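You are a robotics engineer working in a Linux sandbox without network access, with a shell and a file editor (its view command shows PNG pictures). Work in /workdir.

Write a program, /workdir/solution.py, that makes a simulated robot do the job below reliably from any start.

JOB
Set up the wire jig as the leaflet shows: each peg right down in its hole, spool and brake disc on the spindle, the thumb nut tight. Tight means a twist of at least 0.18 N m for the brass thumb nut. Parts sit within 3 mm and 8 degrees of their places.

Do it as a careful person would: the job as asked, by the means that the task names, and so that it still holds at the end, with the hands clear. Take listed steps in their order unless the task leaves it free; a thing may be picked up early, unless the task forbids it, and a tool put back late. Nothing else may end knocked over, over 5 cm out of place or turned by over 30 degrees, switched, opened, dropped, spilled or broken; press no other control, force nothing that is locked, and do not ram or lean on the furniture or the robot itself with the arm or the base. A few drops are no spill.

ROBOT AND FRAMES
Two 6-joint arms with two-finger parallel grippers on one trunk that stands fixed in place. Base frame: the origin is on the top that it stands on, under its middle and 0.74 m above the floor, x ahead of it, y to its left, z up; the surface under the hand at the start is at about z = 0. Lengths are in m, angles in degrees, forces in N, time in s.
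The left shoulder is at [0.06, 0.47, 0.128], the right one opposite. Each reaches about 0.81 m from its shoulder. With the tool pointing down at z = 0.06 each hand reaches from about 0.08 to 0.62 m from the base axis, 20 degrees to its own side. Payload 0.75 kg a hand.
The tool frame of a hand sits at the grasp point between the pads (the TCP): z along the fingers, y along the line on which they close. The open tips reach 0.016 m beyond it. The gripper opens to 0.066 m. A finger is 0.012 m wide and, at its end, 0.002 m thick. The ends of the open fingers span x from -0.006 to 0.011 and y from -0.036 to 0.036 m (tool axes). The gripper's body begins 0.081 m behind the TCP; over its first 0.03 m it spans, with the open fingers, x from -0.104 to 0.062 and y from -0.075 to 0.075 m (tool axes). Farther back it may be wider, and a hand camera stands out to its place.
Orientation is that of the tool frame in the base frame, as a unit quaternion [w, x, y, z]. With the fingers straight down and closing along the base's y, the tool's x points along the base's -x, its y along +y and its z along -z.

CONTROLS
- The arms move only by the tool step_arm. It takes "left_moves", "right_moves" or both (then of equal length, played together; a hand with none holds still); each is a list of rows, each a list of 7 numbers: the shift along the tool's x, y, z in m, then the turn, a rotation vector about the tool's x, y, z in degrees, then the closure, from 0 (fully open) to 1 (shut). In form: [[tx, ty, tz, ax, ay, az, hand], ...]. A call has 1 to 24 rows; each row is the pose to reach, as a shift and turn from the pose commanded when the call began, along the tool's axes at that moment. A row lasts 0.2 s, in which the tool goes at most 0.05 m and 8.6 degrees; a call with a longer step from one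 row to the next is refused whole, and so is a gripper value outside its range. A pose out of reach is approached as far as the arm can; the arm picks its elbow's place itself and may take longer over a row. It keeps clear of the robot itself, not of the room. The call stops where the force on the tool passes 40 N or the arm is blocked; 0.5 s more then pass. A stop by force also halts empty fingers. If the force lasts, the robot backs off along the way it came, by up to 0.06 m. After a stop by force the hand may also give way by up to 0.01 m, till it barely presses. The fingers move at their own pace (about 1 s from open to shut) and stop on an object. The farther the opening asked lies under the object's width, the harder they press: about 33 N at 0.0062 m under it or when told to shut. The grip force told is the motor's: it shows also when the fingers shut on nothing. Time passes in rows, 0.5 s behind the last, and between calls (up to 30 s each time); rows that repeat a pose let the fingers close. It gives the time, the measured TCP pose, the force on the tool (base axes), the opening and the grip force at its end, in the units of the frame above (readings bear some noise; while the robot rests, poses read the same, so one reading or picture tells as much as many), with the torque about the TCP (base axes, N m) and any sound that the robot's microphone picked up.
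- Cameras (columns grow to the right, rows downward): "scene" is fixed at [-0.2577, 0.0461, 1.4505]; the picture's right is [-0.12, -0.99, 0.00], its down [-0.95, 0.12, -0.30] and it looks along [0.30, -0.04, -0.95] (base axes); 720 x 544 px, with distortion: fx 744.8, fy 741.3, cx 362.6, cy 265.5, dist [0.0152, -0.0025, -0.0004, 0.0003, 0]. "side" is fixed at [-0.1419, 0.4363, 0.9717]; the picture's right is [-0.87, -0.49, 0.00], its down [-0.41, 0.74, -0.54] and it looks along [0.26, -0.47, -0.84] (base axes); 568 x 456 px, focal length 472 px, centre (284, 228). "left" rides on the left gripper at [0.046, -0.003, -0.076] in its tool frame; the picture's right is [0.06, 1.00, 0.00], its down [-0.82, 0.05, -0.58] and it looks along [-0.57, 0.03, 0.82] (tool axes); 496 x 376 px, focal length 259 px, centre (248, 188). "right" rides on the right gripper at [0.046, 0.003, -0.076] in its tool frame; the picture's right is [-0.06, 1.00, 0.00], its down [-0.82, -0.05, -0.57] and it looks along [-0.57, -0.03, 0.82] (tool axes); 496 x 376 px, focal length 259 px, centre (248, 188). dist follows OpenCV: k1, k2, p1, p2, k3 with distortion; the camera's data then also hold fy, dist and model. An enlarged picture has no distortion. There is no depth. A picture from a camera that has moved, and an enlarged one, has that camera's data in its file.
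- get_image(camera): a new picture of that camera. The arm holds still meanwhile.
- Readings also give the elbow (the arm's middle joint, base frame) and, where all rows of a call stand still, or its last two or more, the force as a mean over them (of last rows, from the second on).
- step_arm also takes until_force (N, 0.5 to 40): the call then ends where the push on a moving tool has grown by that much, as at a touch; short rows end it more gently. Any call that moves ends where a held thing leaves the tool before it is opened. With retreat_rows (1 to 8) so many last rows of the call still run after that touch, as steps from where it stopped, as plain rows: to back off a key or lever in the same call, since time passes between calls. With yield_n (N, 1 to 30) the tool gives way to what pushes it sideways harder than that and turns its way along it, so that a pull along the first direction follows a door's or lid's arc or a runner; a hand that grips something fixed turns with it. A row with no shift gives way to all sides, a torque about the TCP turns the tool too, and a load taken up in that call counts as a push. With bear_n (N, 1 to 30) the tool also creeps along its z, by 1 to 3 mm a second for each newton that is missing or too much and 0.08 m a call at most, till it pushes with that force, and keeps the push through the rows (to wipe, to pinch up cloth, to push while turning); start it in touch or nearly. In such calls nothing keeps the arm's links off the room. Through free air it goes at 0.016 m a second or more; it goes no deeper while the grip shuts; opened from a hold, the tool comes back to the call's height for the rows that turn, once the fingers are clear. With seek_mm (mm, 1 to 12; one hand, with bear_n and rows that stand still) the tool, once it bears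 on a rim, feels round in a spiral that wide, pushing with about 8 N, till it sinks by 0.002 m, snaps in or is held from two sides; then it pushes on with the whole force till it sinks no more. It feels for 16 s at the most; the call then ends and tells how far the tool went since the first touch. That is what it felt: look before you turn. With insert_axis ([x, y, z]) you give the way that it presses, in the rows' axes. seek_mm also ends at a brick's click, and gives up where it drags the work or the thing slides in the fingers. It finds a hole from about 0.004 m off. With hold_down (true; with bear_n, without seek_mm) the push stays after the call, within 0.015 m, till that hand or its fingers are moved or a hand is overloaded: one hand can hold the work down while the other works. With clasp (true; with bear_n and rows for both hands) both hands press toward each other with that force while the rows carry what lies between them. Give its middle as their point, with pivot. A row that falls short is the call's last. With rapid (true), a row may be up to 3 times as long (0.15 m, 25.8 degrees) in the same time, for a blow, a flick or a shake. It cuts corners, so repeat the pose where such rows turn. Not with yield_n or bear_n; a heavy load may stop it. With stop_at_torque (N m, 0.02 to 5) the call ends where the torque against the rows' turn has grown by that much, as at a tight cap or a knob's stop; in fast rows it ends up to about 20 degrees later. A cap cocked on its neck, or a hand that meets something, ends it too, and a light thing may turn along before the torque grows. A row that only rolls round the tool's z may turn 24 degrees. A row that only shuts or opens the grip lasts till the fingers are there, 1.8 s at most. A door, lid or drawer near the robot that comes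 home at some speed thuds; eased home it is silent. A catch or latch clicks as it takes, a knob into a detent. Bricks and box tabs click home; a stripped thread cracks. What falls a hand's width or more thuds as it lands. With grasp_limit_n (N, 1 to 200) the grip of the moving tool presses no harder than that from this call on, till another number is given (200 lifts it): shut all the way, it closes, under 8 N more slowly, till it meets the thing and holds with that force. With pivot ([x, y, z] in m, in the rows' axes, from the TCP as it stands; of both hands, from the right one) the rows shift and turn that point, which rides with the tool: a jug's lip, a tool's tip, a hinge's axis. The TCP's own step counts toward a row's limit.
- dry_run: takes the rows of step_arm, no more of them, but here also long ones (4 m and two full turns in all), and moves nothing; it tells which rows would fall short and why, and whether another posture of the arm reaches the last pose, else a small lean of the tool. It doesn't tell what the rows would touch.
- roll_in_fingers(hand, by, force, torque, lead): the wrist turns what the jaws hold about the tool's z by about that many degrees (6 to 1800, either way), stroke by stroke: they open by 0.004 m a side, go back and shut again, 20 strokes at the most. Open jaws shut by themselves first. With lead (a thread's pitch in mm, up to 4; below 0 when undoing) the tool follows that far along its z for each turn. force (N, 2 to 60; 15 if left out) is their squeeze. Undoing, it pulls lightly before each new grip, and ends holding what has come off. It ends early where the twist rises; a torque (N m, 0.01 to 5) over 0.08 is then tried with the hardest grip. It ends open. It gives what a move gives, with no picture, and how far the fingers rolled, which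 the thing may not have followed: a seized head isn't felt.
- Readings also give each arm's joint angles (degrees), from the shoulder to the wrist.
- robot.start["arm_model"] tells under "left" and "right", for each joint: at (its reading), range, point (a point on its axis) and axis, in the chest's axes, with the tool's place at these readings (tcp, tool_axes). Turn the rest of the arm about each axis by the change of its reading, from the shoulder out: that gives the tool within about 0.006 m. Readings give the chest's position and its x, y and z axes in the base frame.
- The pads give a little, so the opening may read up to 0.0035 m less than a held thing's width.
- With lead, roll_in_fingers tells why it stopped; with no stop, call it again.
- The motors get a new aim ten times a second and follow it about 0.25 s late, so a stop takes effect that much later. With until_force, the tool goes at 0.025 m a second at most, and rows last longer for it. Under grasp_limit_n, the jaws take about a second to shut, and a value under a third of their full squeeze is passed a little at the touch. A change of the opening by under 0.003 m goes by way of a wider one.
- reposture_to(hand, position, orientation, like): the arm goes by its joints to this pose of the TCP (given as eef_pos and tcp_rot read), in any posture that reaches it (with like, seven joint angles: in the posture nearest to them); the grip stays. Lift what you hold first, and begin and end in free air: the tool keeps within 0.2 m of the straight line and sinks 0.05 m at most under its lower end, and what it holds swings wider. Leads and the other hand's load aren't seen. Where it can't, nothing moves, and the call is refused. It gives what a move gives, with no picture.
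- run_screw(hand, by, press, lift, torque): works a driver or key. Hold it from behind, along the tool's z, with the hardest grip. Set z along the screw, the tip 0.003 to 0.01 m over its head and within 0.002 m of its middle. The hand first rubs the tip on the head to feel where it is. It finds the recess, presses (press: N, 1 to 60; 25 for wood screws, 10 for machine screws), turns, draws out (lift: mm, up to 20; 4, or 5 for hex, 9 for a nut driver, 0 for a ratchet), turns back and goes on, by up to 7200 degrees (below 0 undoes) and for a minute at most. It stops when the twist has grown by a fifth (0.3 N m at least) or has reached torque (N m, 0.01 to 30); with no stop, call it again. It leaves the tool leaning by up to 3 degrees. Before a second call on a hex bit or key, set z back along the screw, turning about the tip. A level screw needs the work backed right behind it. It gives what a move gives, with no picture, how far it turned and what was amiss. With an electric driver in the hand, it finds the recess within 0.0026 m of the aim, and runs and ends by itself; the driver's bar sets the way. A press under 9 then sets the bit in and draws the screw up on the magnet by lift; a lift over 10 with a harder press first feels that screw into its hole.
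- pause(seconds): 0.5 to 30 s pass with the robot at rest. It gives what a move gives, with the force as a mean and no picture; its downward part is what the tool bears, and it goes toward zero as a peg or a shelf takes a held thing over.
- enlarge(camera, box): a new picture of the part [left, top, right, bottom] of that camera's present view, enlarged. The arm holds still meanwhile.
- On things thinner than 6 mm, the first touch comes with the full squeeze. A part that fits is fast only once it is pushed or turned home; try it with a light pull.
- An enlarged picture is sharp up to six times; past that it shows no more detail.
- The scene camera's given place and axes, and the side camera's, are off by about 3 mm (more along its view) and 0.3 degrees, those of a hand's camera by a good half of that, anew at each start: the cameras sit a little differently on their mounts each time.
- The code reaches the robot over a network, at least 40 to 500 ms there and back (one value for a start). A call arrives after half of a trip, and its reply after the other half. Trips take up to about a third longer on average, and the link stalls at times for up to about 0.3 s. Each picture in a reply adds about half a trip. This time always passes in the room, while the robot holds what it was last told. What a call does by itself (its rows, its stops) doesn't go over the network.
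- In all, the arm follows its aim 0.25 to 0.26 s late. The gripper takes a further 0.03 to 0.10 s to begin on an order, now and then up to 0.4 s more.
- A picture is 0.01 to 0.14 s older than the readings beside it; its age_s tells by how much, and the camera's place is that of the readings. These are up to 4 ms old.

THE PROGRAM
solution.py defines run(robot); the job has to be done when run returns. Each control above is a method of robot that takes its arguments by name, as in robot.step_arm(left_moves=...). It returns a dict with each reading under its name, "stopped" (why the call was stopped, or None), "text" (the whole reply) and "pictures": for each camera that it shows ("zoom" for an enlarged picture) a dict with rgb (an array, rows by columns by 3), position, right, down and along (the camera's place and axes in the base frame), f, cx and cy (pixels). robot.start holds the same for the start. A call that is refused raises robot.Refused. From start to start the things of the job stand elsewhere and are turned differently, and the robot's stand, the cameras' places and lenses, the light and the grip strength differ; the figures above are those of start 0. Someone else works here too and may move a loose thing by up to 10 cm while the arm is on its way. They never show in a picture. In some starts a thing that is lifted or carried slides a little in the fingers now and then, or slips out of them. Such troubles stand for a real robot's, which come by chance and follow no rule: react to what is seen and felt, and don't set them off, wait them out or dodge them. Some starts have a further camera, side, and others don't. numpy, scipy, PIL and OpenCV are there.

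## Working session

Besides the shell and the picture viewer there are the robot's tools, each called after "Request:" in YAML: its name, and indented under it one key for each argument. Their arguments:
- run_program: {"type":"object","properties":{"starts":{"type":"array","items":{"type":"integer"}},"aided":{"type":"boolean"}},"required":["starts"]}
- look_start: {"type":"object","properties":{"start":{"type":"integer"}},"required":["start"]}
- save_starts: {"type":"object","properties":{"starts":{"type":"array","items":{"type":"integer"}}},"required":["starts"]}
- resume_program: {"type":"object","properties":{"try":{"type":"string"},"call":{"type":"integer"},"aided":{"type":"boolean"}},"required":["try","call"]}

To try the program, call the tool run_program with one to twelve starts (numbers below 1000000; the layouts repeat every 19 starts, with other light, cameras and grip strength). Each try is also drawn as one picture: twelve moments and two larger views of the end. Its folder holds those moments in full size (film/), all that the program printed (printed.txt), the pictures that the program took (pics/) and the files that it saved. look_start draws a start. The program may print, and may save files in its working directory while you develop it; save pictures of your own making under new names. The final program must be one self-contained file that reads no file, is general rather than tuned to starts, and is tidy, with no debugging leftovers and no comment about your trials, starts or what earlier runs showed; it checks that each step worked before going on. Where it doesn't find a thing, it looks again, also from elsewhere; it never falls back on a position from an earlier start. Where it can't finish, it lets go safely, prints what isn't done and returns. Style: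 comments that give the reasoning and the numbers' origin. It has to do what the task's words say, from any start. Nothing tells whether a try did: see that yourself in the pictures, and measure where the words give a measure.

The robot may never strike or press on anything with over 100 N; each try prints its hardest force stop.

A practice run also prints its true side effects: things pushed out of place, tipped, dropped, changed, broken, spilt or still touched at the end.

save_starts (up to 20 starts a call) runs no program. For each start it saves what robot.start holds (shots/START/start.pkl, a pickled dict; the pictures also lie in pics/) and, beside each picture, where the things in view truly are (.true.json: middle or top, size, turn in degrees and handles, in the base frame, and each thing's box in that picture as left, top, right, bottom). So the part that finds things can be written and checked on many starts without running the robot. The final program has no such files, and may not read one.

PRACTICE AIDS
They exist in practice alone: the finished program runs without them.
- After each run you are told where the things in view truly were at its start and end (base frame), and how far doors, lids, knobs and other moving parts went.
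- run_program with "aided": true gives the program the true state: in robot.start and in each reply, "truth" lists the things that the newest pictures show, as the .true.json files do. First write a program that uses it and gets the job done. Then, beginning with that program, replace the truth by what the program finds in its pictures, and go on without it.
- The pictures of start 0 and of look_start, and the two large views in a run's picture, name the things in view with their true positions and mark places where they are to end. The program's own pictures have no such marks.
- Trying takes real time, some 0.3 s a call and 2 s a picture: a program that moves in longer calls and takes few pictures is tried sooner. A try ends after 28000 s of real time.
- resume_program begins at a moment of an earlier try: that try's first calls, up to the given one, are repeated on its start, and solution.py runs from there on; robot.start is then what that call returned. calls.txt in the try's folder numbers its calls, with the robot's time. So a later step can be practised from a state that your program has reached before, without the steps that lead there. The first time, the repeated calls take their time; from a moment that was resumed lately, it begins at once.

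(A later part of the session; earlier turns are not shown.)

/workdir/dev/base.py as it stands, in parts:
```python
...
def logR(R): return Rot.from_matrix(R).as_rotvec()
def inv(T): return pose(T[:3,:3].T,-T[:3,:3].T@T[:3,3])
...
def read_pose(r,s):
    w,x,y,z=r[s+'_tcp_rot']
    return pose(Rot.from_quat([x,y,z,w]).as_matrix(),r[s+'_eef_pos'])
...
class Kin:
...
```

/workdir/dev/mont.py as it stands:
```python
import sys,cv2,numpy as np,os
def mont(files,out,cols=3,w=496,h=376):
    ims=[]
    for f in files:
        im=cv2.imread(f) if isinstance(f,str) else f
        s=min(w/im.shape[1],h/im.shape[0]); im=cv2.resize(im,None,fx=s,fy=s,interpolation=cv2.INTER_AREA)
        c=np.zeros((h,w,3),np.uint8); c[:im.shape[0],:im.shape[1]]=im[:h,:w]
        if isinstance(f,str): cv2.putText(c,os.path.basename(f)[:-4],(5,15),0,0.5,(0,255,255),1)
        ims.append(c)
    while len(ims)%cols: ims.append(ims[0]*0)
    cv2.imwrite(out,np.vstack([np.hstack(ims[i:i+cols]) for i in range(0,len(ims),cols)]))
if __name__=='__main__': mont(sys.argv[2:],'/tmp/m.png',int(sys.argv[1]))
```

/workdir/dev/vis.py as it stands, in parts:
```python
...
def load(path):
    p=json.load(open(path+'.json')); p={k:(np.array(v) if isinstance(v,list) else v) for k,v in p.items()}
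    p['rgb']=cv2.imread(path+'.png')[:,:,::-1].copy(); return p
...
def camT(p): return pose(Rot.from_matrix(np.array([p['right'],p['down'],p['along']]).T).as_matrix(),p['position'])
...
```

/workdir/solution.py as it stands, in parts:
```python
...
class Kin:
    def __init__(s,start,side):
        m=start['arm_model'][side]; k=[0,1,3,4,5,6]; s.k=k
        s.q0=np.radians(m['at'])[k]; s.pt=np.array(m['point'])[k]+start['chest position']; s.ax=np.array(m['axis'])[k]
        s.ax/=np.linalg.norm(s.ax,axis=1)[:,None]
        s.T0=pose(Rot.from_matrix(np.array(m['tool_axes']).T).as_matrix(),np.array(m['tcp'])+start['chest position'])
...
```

View /tmp/m.png

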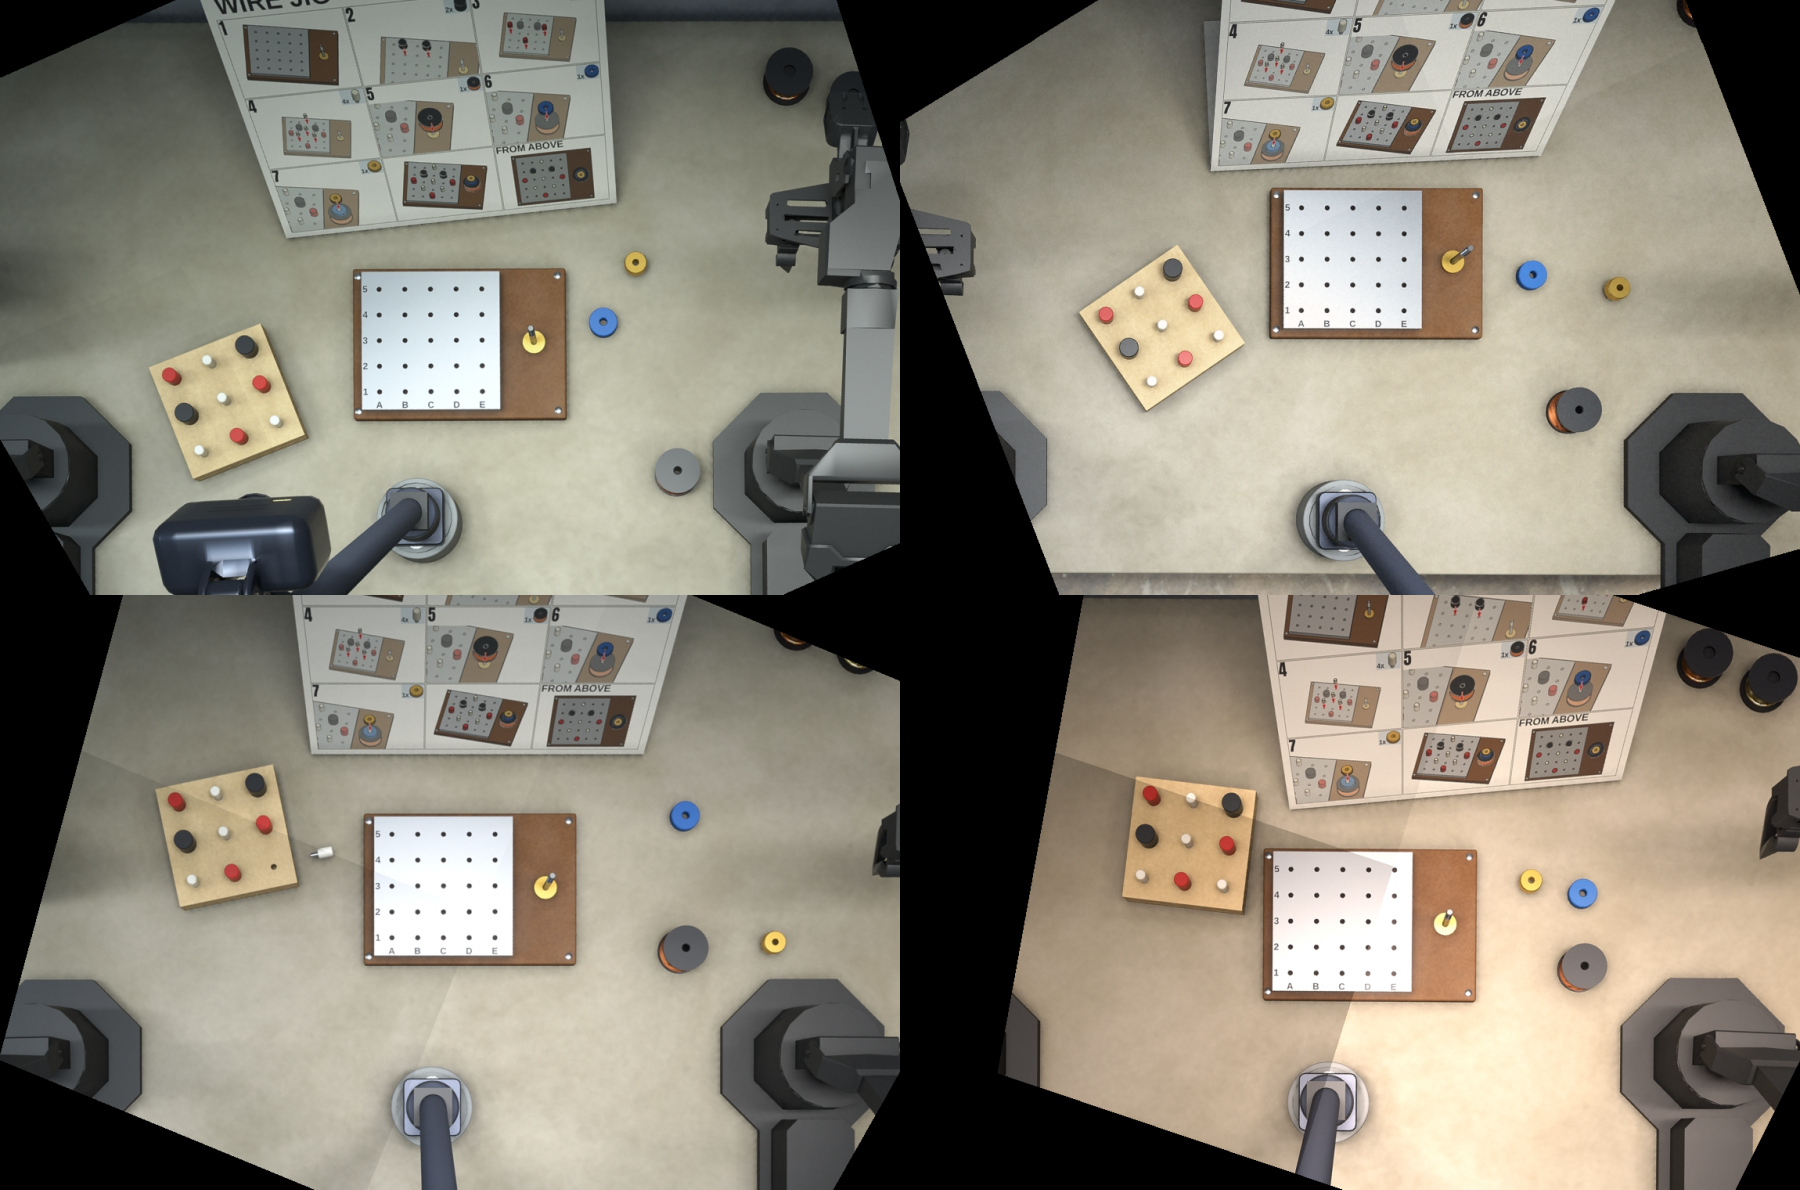

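```bash
mkdir -p /workdir/dev/src && cd /workdir/dev && python3 -c "
import pickle
for i in range(19):
    s=pickle.load(open(f'../shots/{i}/start.pkl','rb'))
    print(i,[(c,p['f'],p['cx'],p['cy'],p['rgb'].shape[:2],'dist' in p) for c,p in s['pictures'].items() if c!='scene'][0:3:2], s['pictures']['scene']['dist'][:2])
" | sed -n '1p;5p;9p;14p;19p'
cat > src/10_geom.py <<'EOF'
UP = np.array([0.0, 0.0, 1.0])


def rot(v):
    """Rotation matrix of a rotation vector (Rodrigues' formula)."""
    x, y, z = v
    a = math.sqrt(x * x + y * y + z * z)
    if a < 1e-12:
        return np.eye(3)
    k = np.array([[0, -z, y], [z, 0, -x], [-y, x, 0]]) / a
    return np.eye(3) + math.sin(a) * k + (1 - math.cos(a)) * k @ k


def rotvec(R):
    return Rotation.from_matrix(R).as_rotvec()


def pose(R, p):
    T = np.eye(4)
    T[:3, :3], T[:3, 3] = R, p
    return T


def inverse(T):
    return pose(T[:3, :3].T, -T[:3, :3].T @ T[:3, 3])


def apply(T, points):
    return np.asarray(points) @ T[:3, :3].T + T[:3, 3]


def shifted(T, d):
    return pose(T[:3, :3], T[:3, 3] + d)


def unit(v):
    return np.asarray(v, float) / np.linalg.norm(v)


def heading(angle):
    return np.array([math.cos(angle), math.sin(angle), 0.0])


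def wrap(angle):
    return (angle + math.pi) % (2 * math.pi) - math.pi


def at_height(p, z):
    return np.array([p[0], p[1], z])


def apart(a, b):
    """Level distance of two points."""
    return math.hypot(a[0] - b[0], a[1] - b[1])


def angle_between(a, b):
    return math.acos(np.clip(unit(a) @ unit(b), -1, 1))


def fingers_down(yaw, lean=0.0):
    """Tool axes with the camera looking along `yaw`; a positive lean points the
    fingers that way too, so that the camera's side is the lower one."""
    return rot([0, 0, yaw]) @ rot([0, -lean, 0]) @ np.diag([-1.0, 1.0, -1.0])


def between(A, B, t):
    w = rotvec(B[:3, :3] @ A[:3, :3].T)
    return pose(rot(w * t) @ A[:3, :3], A[:3, 3] + t * (B[:3, 3] - A[:3, 3]))


def across(axis):
    """Two unit vectors at right angles to an axis and to each other."""
    a = unit(np.cross(axis, [1, 0, 0] if abs(axis[0]) < 0.8 else [0, 1, 0]))
    return a, np.cross(axis, a)
EOF
cat > src/20_view.py <<'EOF'
class View:
    """A picture with its camera. T is the camera's pose: right, down, along, place."""

    def __init__(self, picture):
        self.rgb = np.asarray(picture["rgb"])
        self.f = np.array([picture["f"], picture.get("fy", picture["f"])], float)
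        self.c = np.array([picture["cx"], picture["cy"]], float) - PIXEL_CENTRE
        self.radial = np.asarray(picture.get("dist", [0, 0]), float)[:2]
        axes = np.array([picture["right"], picture["down"], picture["along"]]).T
        self.T = pose(Rotation.from_matrix(axes).as_matrix(), picture["position"])
        self.size = np.array(self.rgb.shape[1::-1])
        self.hidden = np.zeros(self.rgb.shape[:2], np.uint8)

    @property
    def eye(self):
        return self.T[:3, 3]

    def project(self, points):
        X = (np.asarray(points) - self.eye) @ self.T[:3, :3]
        n = X[..., :2] / np.maximum(X[..., 2:], 1e-4)
        if self.radial.any():
            r2 = np.minimum((n ** 2).sum(-1, keepdims=True), 1.0)
            n = n * (1 + self.radial[0] * r2 + self.radial[1] * r2 ** 2)
        return n * self.f + self.c

    def on_level(self, uv, z):
        """Where the rays of these pixels meet the height z (pictures without distortion)."""
        n = (np.asarray(uv, float) - self.c) / self.f
        d = np.concatenate([n, np.ones_like(n[..., :1])], -1) @ self.T[:3, :3].T
        return self.eye + d * (z - self.eye[2]) / np.minimum(d[..., 2:], -1e-3)

    def shows(self, uv, margin=2):
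        """Which pixels lie in the picture and not behind the hand's own fingers."""
        inside = ((uv >= margin) & (uv <= self.size - 1 - margin)).all(-1)
        ij = np.clip(uv, 0, self.size - 1).round().astype(int)
        return inside & (self.hidden[ij[..., 1], ij[..., 0]] == 0)

    def sample(self, uv, image=None):
        uv = np.asarray(uv, np.float32)
        grid = uv if uv.ndim == 3 else uv.reshape(1, -1, 2)
        out = cv2.remap(self.rgb if image is None else image, grid, None, cv2.INTER_LINEAR,
                        borderMode=cv2.BORDER_REPLICATE)
        return out.reshape(uv.shape[:-1] + out.shape[2:]).astype(np.float32)

    def box_round(self, points):
        """The box, of the picture's own shape, that holds these points."""
        uv = self.project(points).reshape(-1, 2)
        lo, hi = uv.min(0), uv.max(0)
        half = self.size / 2 * np.clip(((hi - lo) / self.size).max(), 1 / 6, 1)
        mid = np.clip((lo + hi) / 2, half, self.size - half)
        return [float(v) for v in (*(mid - half), *(mid + half))]


class Plan:
    """Views redrawn as seen from straight above on the level z. Every level circle
    is a circle here; one at another height is only scaled about the camera's foot."""

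    def __init__(self, views, low, high, z, step):
        self.low, self.z, self.step, self.eye = np.array(low[:2], float), z, step, views[0].eye
        x, y = (np.arange(low[k], high[k], step) for k in (0, 1))
        grid = np.stack([*np.meshgrid(x, y), np.full((len(y), len(x)), z)], -1)
        self.rgb = np.zeros(grid.shape, np.float32)
        self.seen = np.zeros(grid.shape[:2], bool)
        for view in views:
            uv = view.project(grid)
            part, rgb = view.shows(uv), view.sample(uv)
            both = part & self.seen
            if both.sum() > 500:    # each picture has an exposure of its own
                rgb *= np.median((self.rgb[both] + 1) / (rgb[both] + 1), axis=0)
            self.rgb[part] = rgb[part]
            self.seen |= part
        # Steps of log brightness are the same in sun and shade.
        soft = np.log(cv2.GaussianBlur(self.rgb, (0, 0), 0.8) + DARK)
        inner = cv2.erode(self.seen.astype(np.uint8), np.ones((5, 5), np.uint8))[..., None]
        self.gx = cv2.Sobel(soft, cv2.CV_32F, 1, 0, scale=0.125) * inner
        self.gy = cv2.Sobel(soft, cv2.CV_32F, 0, 1, scale=0.125) * inner

    def scale(self, z):
        return (self.eye[2] - self.z) / (self.eye[2] - z)

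    def pixel(self, points):
        points = np.asarray(points)
        flat = self.eye[:2] + (points[..., :2] - self.eye[:2]) * self.scale(points[..., 2:])
        return (flat - self.low) / self.step

    def point(self, pixel, z):
        flat = self.low + np.asarray(pixel, float) * self.step
        return at_height(self.eye[:2] + (flat - self.eye[:2]) / self.scale(z), z)

    def colour(self, points):
        ij = np.clip(self.pixel(points).round().astype(int), 0, np.array(self.seen.shape[::-1]) - 1)
        return self.rgb[ij[..., 1], ij[..., 0]]

    def edge_along(self, angle):
        """How clearly (0 to 1) each pixel is an edge whose normal points along `angle`."""
        c, s = math.cos(angle), math.sin(angle)
        normal = np.sqrt(((self.gx * c + self.gy * s) ** 2).mean(2))
        tangent = np.sqrt(((self.gy * c - self.gx * s) ** 2).mean(2))
        return np.clip((normal - 1.5 * tangent) / CLEAR_EDGE, 0, 1)

    def outline_score(self, offsets, normals):
        """For each pixel the share of an outline, laid round it, that lies on edges."""
        if not hasattr(self, "edges"):
            self.edges = [self.edge_along(k * math.pi / 12) for k in range(12)]
        h, w = self.seen.shape
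        total = np.zeros((h, w), np.float32)
        for (dx, dy), normal in zip(np.round(offsets).astype(int), normals):
            if abs(dx) < w and abs(dy) < h:
                edge = self.edges[round(normal / math.pi * 12) % 12]
                total[max(-dy, 0):h - max(dy, 0), max(-dx, 0):w - max(dx, 0)] += \
                    edge[max(dy, 0):h - max(-dy, 0), max(dx, 0):w - max(-dx, 0)]
        return total / len(offsets)

    def circles(self, radius, z, least):
        """(score, middle) of the level circles of that radius at that height, best first."""
        a = np.arange(24) * math.pi / 12
        r = radius * self.scale(z) / self.step
        score = self.outline_score(r * np.c_[np.cos(a), np.sin(a)], a)
        return [(s, self.point(ij, z)) for s, ij in peaks(score, r, least)]


def peaks(score, spacing, least):
    n = 2 * int(spacing) + 1
    top = (score >= cv2.dilate(score, np.ones((n, n), np.uint8))) & (score >= least)
    found = []
    for s, i, j in sorted(zip(-score[top], *np.nonzero(top))):
        if all(math.hypot(j - x, i - y) > spacing for _, (x, y) in found):
            found.append((-s, (j, i)))
    return found
EOF
cat > src/00_head.py <<'EOF'
import math

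import cv2
import numpy as np
from scipy.optimize import least_squares
from scipy.spatial.transform import Rotation

MM, DEG = 0.001, math.pi / 180
PIXEL_CENTRE = 0.5
DARK = 12.0
CLEAR_EDGE = 0.03
PLATE_Z = 0.024
PITCH = 0.032
HOLE_R = 0.0032
SPINDLE_X = 0.127
EOF
cat > build.sh <<'EOF'
#!/bin/bash
# usage: build.sh [extra file]  -> dev build with debug lines
cd /workdir/dev
( for f in src/*.py; do cat $f; echo; echo; done; cat dbg.py 2>/dev/null; [ -n "$1" ] && cat $1 ) > lib.py
cp lib.py ../solution.py
EOF
chmod +x build.sh; ./build.sh; cat > a5.py <<'EOF'
from lib import *
import pickle,time
np.set_printoptions(precision=4,suppress=True,linewidth=200)
for s in (1,2,3,12):
    L=[l for l in pickle.load(open(f'../runs/005_start{s}/log.pkl','rb')) if l['kind']=='pic']
    t=time.time()
    P=Plan([View(l['pic']) for l in L if l['tag'] in('scene','tile')],(-0.08,-0.58),(0.62,0.52),0.02,0.001)
    print('start',s,time.time()-t)
    T=L[0]['truth']
    for nm,r,z in [('black',.012,.039),('red',.009,.039),('white',.006,.039),('jig wire',.028,.026),('disc',.018,.01),('nut',.014,.014)]:
        out=[]
        for sc,p in P.circles(r,z,0.45)[:7]:
            d=min((apart(p,t['centre']) for t in T if nm in t['name']),default=1)
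            out.append(f"{sc:.2f}"+(f"*{d*1e3:.0f}" if d<0.012 else f"({p[0]:.2f},{p[1]:.2f})"))
        print(nm,' '.join(out))
    print(time.time()-t)
EOF
python3 a5.py
```

```text
0 [('right', 259.0, 248.0, 188.0, (376, 496), False), ('side', 471.7, 284.0, 228.0, (456, 568), False)] [ 0.0152 -0.0025]
4 [('right', 259.0, 248.0, 188.0, (376, 496), False), ('side', 626.4, 284.0, 228.0, (456, 568), False)] [ 0.0152 -0.0025]
8 [('right', 259.0, 248.0, 188.0, (376, 496), False), ('side', 473.6, 284.0, 228.0, (456, 568), False)] [ 0.0152 -0.0025]
13 [('right', 259.0, 248.0, 188.0, (376, 496), False), ('side', 535.0, 284.0, 228.0, (456, 568), False)] [ 0.0152 -0.0025]
18 [('right', 259.0, 248.0, 188.0, (376, 496), False), ('side', 626.4, 284.0, 228.0, (456, 568), False)] [ 0.0152 -0.0025]
start 1 0.9661657810211182
black 1.00(0.31,-0.26) 1.00(0.21,0.22) 0.99(0.12,0.30) 0.92(0.16,0.20) 0.88(0.09,0.23) 0.87(0.17,0.31) 0.83(0.49,-0.01)
red 1.00(0.55,-0.21) 1.00(0.42,-0.19) 1.00(0.53,-0.06) 0.95(0.10,0.23) 0.93(0.16,0.21) 0.93(0.17,0.32) 0.92(0.50,-0.15)
white 1.00(0.05,-0.31) 1.00(0.24,-0.22) 1.00(0.42,-0.19) 1.00(0.49,-0.12) 1.00(0.53,-0.06) 1.00(0.58,-0.00) 1.00(0.48,0.03)
jig wire 0.94*10 0.63(-0.00,0.01) 0.62(0.55,-0.46) 0.59(0.26,-0.55) 0.58(-0.05,0.25) 0.58(0.05,-0.46) 0.56(0.53,-0.53)
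disc 1.00*10 0.99(0.32,-0.26) 0.76(0.43,-0.06) 0.73(0.50,-0.00) 0.69(0.22,0.23) 0.67(0.51,-0.15) 0.63(0.00,0.03)
nut 1.00*10 1.00(0.21,0.23) 0.96(0.22,-0.13) 0.95(0.13,0.31) 0.95(0.50,-0.00) 0.81(0.38,0.11) 0.77(0.17,0.21)
1.439086675643921
start 2 0.6150250434875488
black 1.00*8 1.00*7 0.98(0.28,-0.35) 0.97(0.25,0.29) 0.92(0.26,0.18) 0.88(0.19,0.19) 0.79(0.57,-0.09)
red 1.00*7 0.98*8 0.96*6 0.92(0.51,0.01) 0.87(0.57,-0.23) 0.75(0.48,-0.23) 0.75(0.46,0.08)
white 1.00(0.13,-0.30) 1.00(0.30,-0.24) 1.00*7 1.00*7 1.00*7 1.00*8 1.00(0.45,0.11)
jig wire 1.00*8 0.70(0.49,-0.05) 0.63(0.56,0.08) 0.61(-0.01,-0.01) 0.59(0.55,0.05) 0.56(0.05,-0.50) 0.55(0.46,0.13)
disc 1.00*8 0.88(0.29,-0.36) 0.73(0.58,-0.09) 0.71(0.46,0.07) 0.64(-0.01,-0.03) 0.63(0.31,0.21) 0.62(0.57,-0.23)
nut 1.00(0.31,0.20) 1.00(0.21,0.26) 0.95*7 0.92(0.32,-0.15) 0.84(0.58,-0.09) 0.79(0.46,0.08) 0.76(0.27,0.18)
1.0570030212402344
start 3 0.44116830825805664
black 1.00(0.21,-0.42) 1.00*5 1.00*6 0.99(0.35,0.21) 0.97(0.38,0.31) 0.95(0.29,0.24) 0.82(0.57,-0.07)
red 1.00(0.52,0.02) 1.00*5 0.99*5 0.96(0.48,-0.23) 0.93*6 0.92(0.57,-0.21) 0.91(0.58,-0.02)
white 1.00(0.20,-0.31) 1.00(0.48,-0.23) 1.00(0.47,0.11) 1.00(0.48,0.12) 1.00*4 1.00*6 1.00*5
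jig wire 1.00*6 0.62(0.50,-0.04) 0.62(0.01,0.00) 0.58(0.49,-0.19) 0.58(0.57,0.06) 0.56(0.47,-0.24) 0.56(0.47,-0.10)
disc 1.00*5 0.93(0.21,-0.43) 0.86(0.58,-0.07) 0.69(0.50,-0.10) 0.68(0.34,0.31) 0.68(0.41,0.22) 0.67(0.57,-0.22)
nut 1.00*6 0.99(0.34,0.31) 0.99(0.41,0.22) 0.98(0.59,-0.07) 0.95(0.28,-0.15) 0.84(0.47,0.08) 0.80(0.39,0.32)
0.891951322555542
start 12 0.44224023818969727
black 1.00(0.28,-0.25) 1.00*12 1.00(0.34,0.23) 0.98(0.32,0.12) 0.96(0.39,0.22) 0.96(0.28,0.18) 0.82(0.40,-0.03)
red 1.00(0.46,-0.08) 0.99(0.57,-0.23) 0.99*12 0.99(0.58,-0.38) 0.96*12 0.96(0.39,0.22) 0.93(0.44,-0.33)
white 1.00(0.44,-0.33) 1.00(0.18,-0.31) 1.00(0.27,-0.31) 1.00(0.40,0.01) 1.00(0.41,0.02) 1.00*11 1.00*12
jig wire 1.00*7 0.68(0.52,-0.54) 0.64(0.55,-0.46) 0.64(0.01,-0.01) 0.62(0.44,-0.18) 0.58(0.54,-0.27) 0.54(0.50,-0.03)
disc 1.00*9 0.95(0.29,-0.25) 0.86(0.53,-0.17) 0.72(0.35,0.23) 0.66(0.39,0.12) 0.65(0.54,-0.31) 0.65(0.01,0.00)
nut 1.00*8 0.98(0.35,0.23) 0.95(0.54,-0.17) 0.95(0.38,0.12) 0.95(0.23,-0.15) 0.84(0.33,0.13) 0.83(0.41,-0.02)
0.9090175628662109
```

```bash
cd /workdir/dev && cat > a6.py <<'EOF'
from lib import *
import pickle
from mont import mont
L=[l for l in pickle.load(open('../runs/004_start0/log.pkl','rb')) if l['kind']=='pic' and l['cam']=='left']
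L3=[l for l in pickle.load(open('../runs/003_start0/log.pkl','rb')) if l['kind']=='pic' and l['cam']=='left']
S=pickle.load(open('../shots/0/start.pkl','rb'))
m=S['arm_model']['left']; T0=pose(np.array(m['tool_axes']).T,np.array(m['tcp'])+S['chest position'])
M=inverse(T0)@View(S['pictures']['left']).T; print(M)
M=M@pose(np.eye(3),[-0.0004,0.0018,-0.002])
ims=[]
for l in [L[18],L[19],L[-2],L3[-1]]:
    v=View(l['pic']); v.T=M; w=l['r']['left_grip_width']; im=cv2.resize(v.rgb[:,:,::-1],None,fx=2,fy=2,interpolation=cv2.INTER_CUBIC); im=(255*(im/255.)**0.7).astype(np.uint8)
    for s in (1,-1):
        P=np.array([[x,s*(w/2+y),z] for x,y,z in [(-.003,0,.016),(.003,0,.016),(.003,.002,.016),(-.022,0,-.05),(.022,0,-.05),(.022,.016,-.05)]])
        uv=v.project(P)*2+.5
        cv2.polylines(im,[cv2.convexHull(uv.astype(np.int32))],True,(0,255,0),1)
    ims.append(im)
mont(ims,'/tmp/m.png',2,800,606)
EOF
python3 a6.py
```

```text
[[ 6.02387703e-02 -8.17514996e-01 -5.72738040e-01  4.65288600e-02]
 [ 9.98139573e-01  4.98248633e-02  3.37903303e-02 -3.86078000e-03]
 [ 9.00771310e-04 -5.73772297e-01  8.19071627e-01 -7.51164600e-02]
 [ 0.00000000e+00  0.00000000e+00  0.00000000e+00  1.00000000e+00]]
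```

View /tmp/m.png

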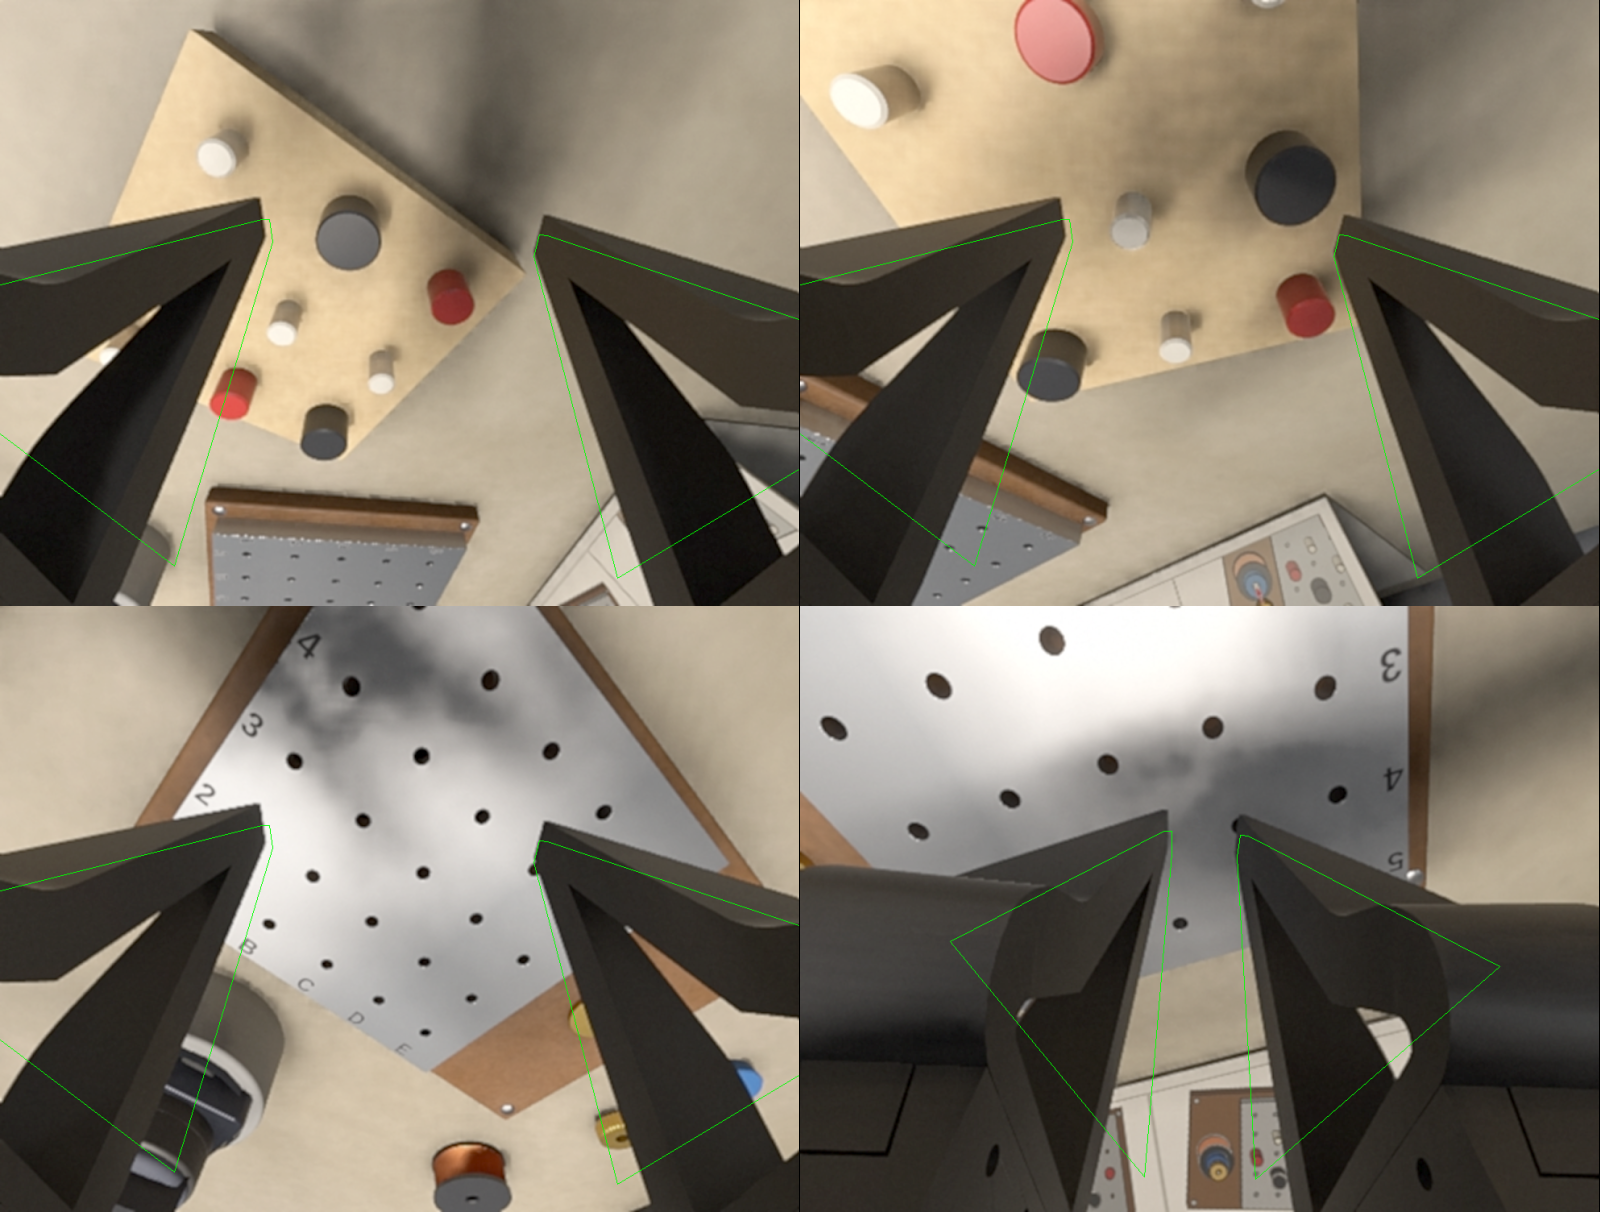

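```bash
cd /workdir/dev && cat > a7.py <<'EOF'
from vis import *
np.set_printoptions(precision=2,suppress=True,linewidth=200,floatmode='fixed',sign=' ')
L=pickle.load(open('../runs/004_start0/log.pkl','rb'))
for side in('left','right'):
  for l in [l for l in L if l['kind']=='pic' and l['cam']==side][9:]:
    T=read_pose(l['r'],side); M=inv(T)@camT(l['pic'])
    print(side,l['tag'].ljust(28),M[:3,3]*1e3,np.degrees(logR(M[:3,:3])))
for s in range(0,19,3):
    S=pickle.load(open(f'../shots/{s}/start.pkl','rb'))
    for side in('left','right'):
        K=Kin(S,side); M=inv(K.T0)@camT(S['pictures'][side]); print(s,side,M[:3,3]*1e3,np.degrees(logR(M[:3,:3])),end='  ')
    print()
EOF
python3 a7.py
```

```text
left j4 1                         [ 45.47  -2.99 -74.75] [-28.00 -26.52  83.59]
left j4 -1                        [ 45.50  -2.85 -75.22] [-28.00 -26.51  83.56]
left j5 1                         [ 45.44  -2.88 -75.23] [-27.96 -26.44  83.61]
left j5 -1                        [ 45.46  -3.46 -75.23] [-28.05 -26.48  83.59]
left -70 0 [0.13, 0.08, 0.12]     [ 45.54  -2.92 -75.09] [-28.00 -26.45  83.67]
left -70 0 [0.25, -0.08, 0.12]    [ 45.21  -3.00 -75.26] [-28.21 -26.72  83.48]
left -70 0 [0.19, 0.02, 0.22]     [ 45.55  -2.75 -74.93] [-28.03 -26.48  83.60]
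left -70 20 [0.19, 0.15, 0.15]    [ 46.03  -3.21 -74.74] [-28.11 -26.53  83.64]
left -80 0 [0.13, 0.24, 0.12]     [ 45.42  -2.89 -75.11] [-28.13 -26.53  83.63]
left -80 0 [0.15, 0.3, 0.1]       [ 45.67  -3.22 -74.71] [-28.08 -26.51  83.55]
left -40 0 [0.12, 0.25, 0.08]     [ 45.90  -3.34 -74.75] [-28.00 -26.56  83.53]
left -80 20 [0.13, 0.24, 0.2]     [ 45.59  -2.75 -74.87] [-28.02 -26.52  83.55]
left -120 20 [0.3, 0.2, 0.2]      [ 46.20  -2.10 -74.98] [-28.09 -26.49  83.57]
left -70 -20 [0.19, 0.02, 0.12]   [ 44.98  -2.85 -75.36] [-27.99 -26.51  83.66]
left -10 0 [0.17, 0, 0.11]        [ 45.96  -3.72 -75.20] [-28.00 -26.40  83.55]
left 50 0 [0.17, -0.03, 0.11]     [ 47.27  -3.33 -75.15] [-27.96 -26.34  83.59]
left -70 0 [0.19, 0, 0.11]        [ 45.76  -3.07 -74.96] [-28.03 -26.54  83.62]
left -140 0 [0.19, 0, 0.11]       [ 45.95  -1.76 -75.08] [-28.13 -26.49  83.58]
left -70 30 [0.19, -0.02, 0.08]   [ 46.42  -3.36 -74.54] [-28.03 -26.51  83.47]
right 100 0 [0.017, -0.218, 0.08]  [ 46.11   3.04 -75.24] [-26.95 -28.49  90.29]
right 70 0 [0.15, -0.25, 0.14]     [ 45.87   3.13 -75.17] [-26.87 -28.36  90.20]
right 75 55 [0.175, -0.2, 0.09]    [ 46.92   2.70 -75.35] [-26.84 -28.36  90.23]
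right z                            [ 47.00   2.70 -75.29] [-26.83 -28.35  90.23]
right gripper                      [ 46.48   2.53 -75.12] [-27.02 -28.49  90.32]
right z                            [ 46.48   2.53 -75.12] [-27.02 -28.49  90.32]
right gripper                      [ 46.13   2.68 -74.63] [-27.11 -28.51  90.27]
right z                            [ 46.04   2.68 -74.68] [-27.12 -28.51  90.27]
0 left [ 46.53  -3.86 -75.11] [-27.97 -26.41  83.60]  0 right [ 46.66   3.13 -75.18] [-26.76 -28.50  90.19]  
3 left [ 46.85  -1.88 -74.98] [-28.07 -26.45  83.70]  3 right [ 46.28   2.57 -74.91] [-26.85 -28.51  90.28]  
6 left [ 45.84  -3.21 -75.31] [-28.12 -26.39  83.71]  6 right [ 46.53   2.74 -75.59] [-26.90 -28.45  90.29]  
9 left [ 45.82  -2.96 -75.63] [-28.04 -26.44  83.68]  9 right [ 46.37   3.06 -75.47] [-26.85 -28.53  90.27]  
12 left [ 45.94  -3.20 -75.62] [-28.03 -26.41  83.70]  12 right [ 46.43   2.91 -75.42] [-26.83 -28.50  90.28]  
15 left [ 45.91  -2.20 -75.32] [-28.00 -26.42  83.62]  15 right [ 46.54   2.44 -75.33] [-26.80 -28.50  90.19]  
18 left [ 46.61  -2.02 -75.15] [-28.15 -26.52  83.67]  18 right [ 46.46   2.49 -75.12] [-26.95 -28.58  90.24]  
```

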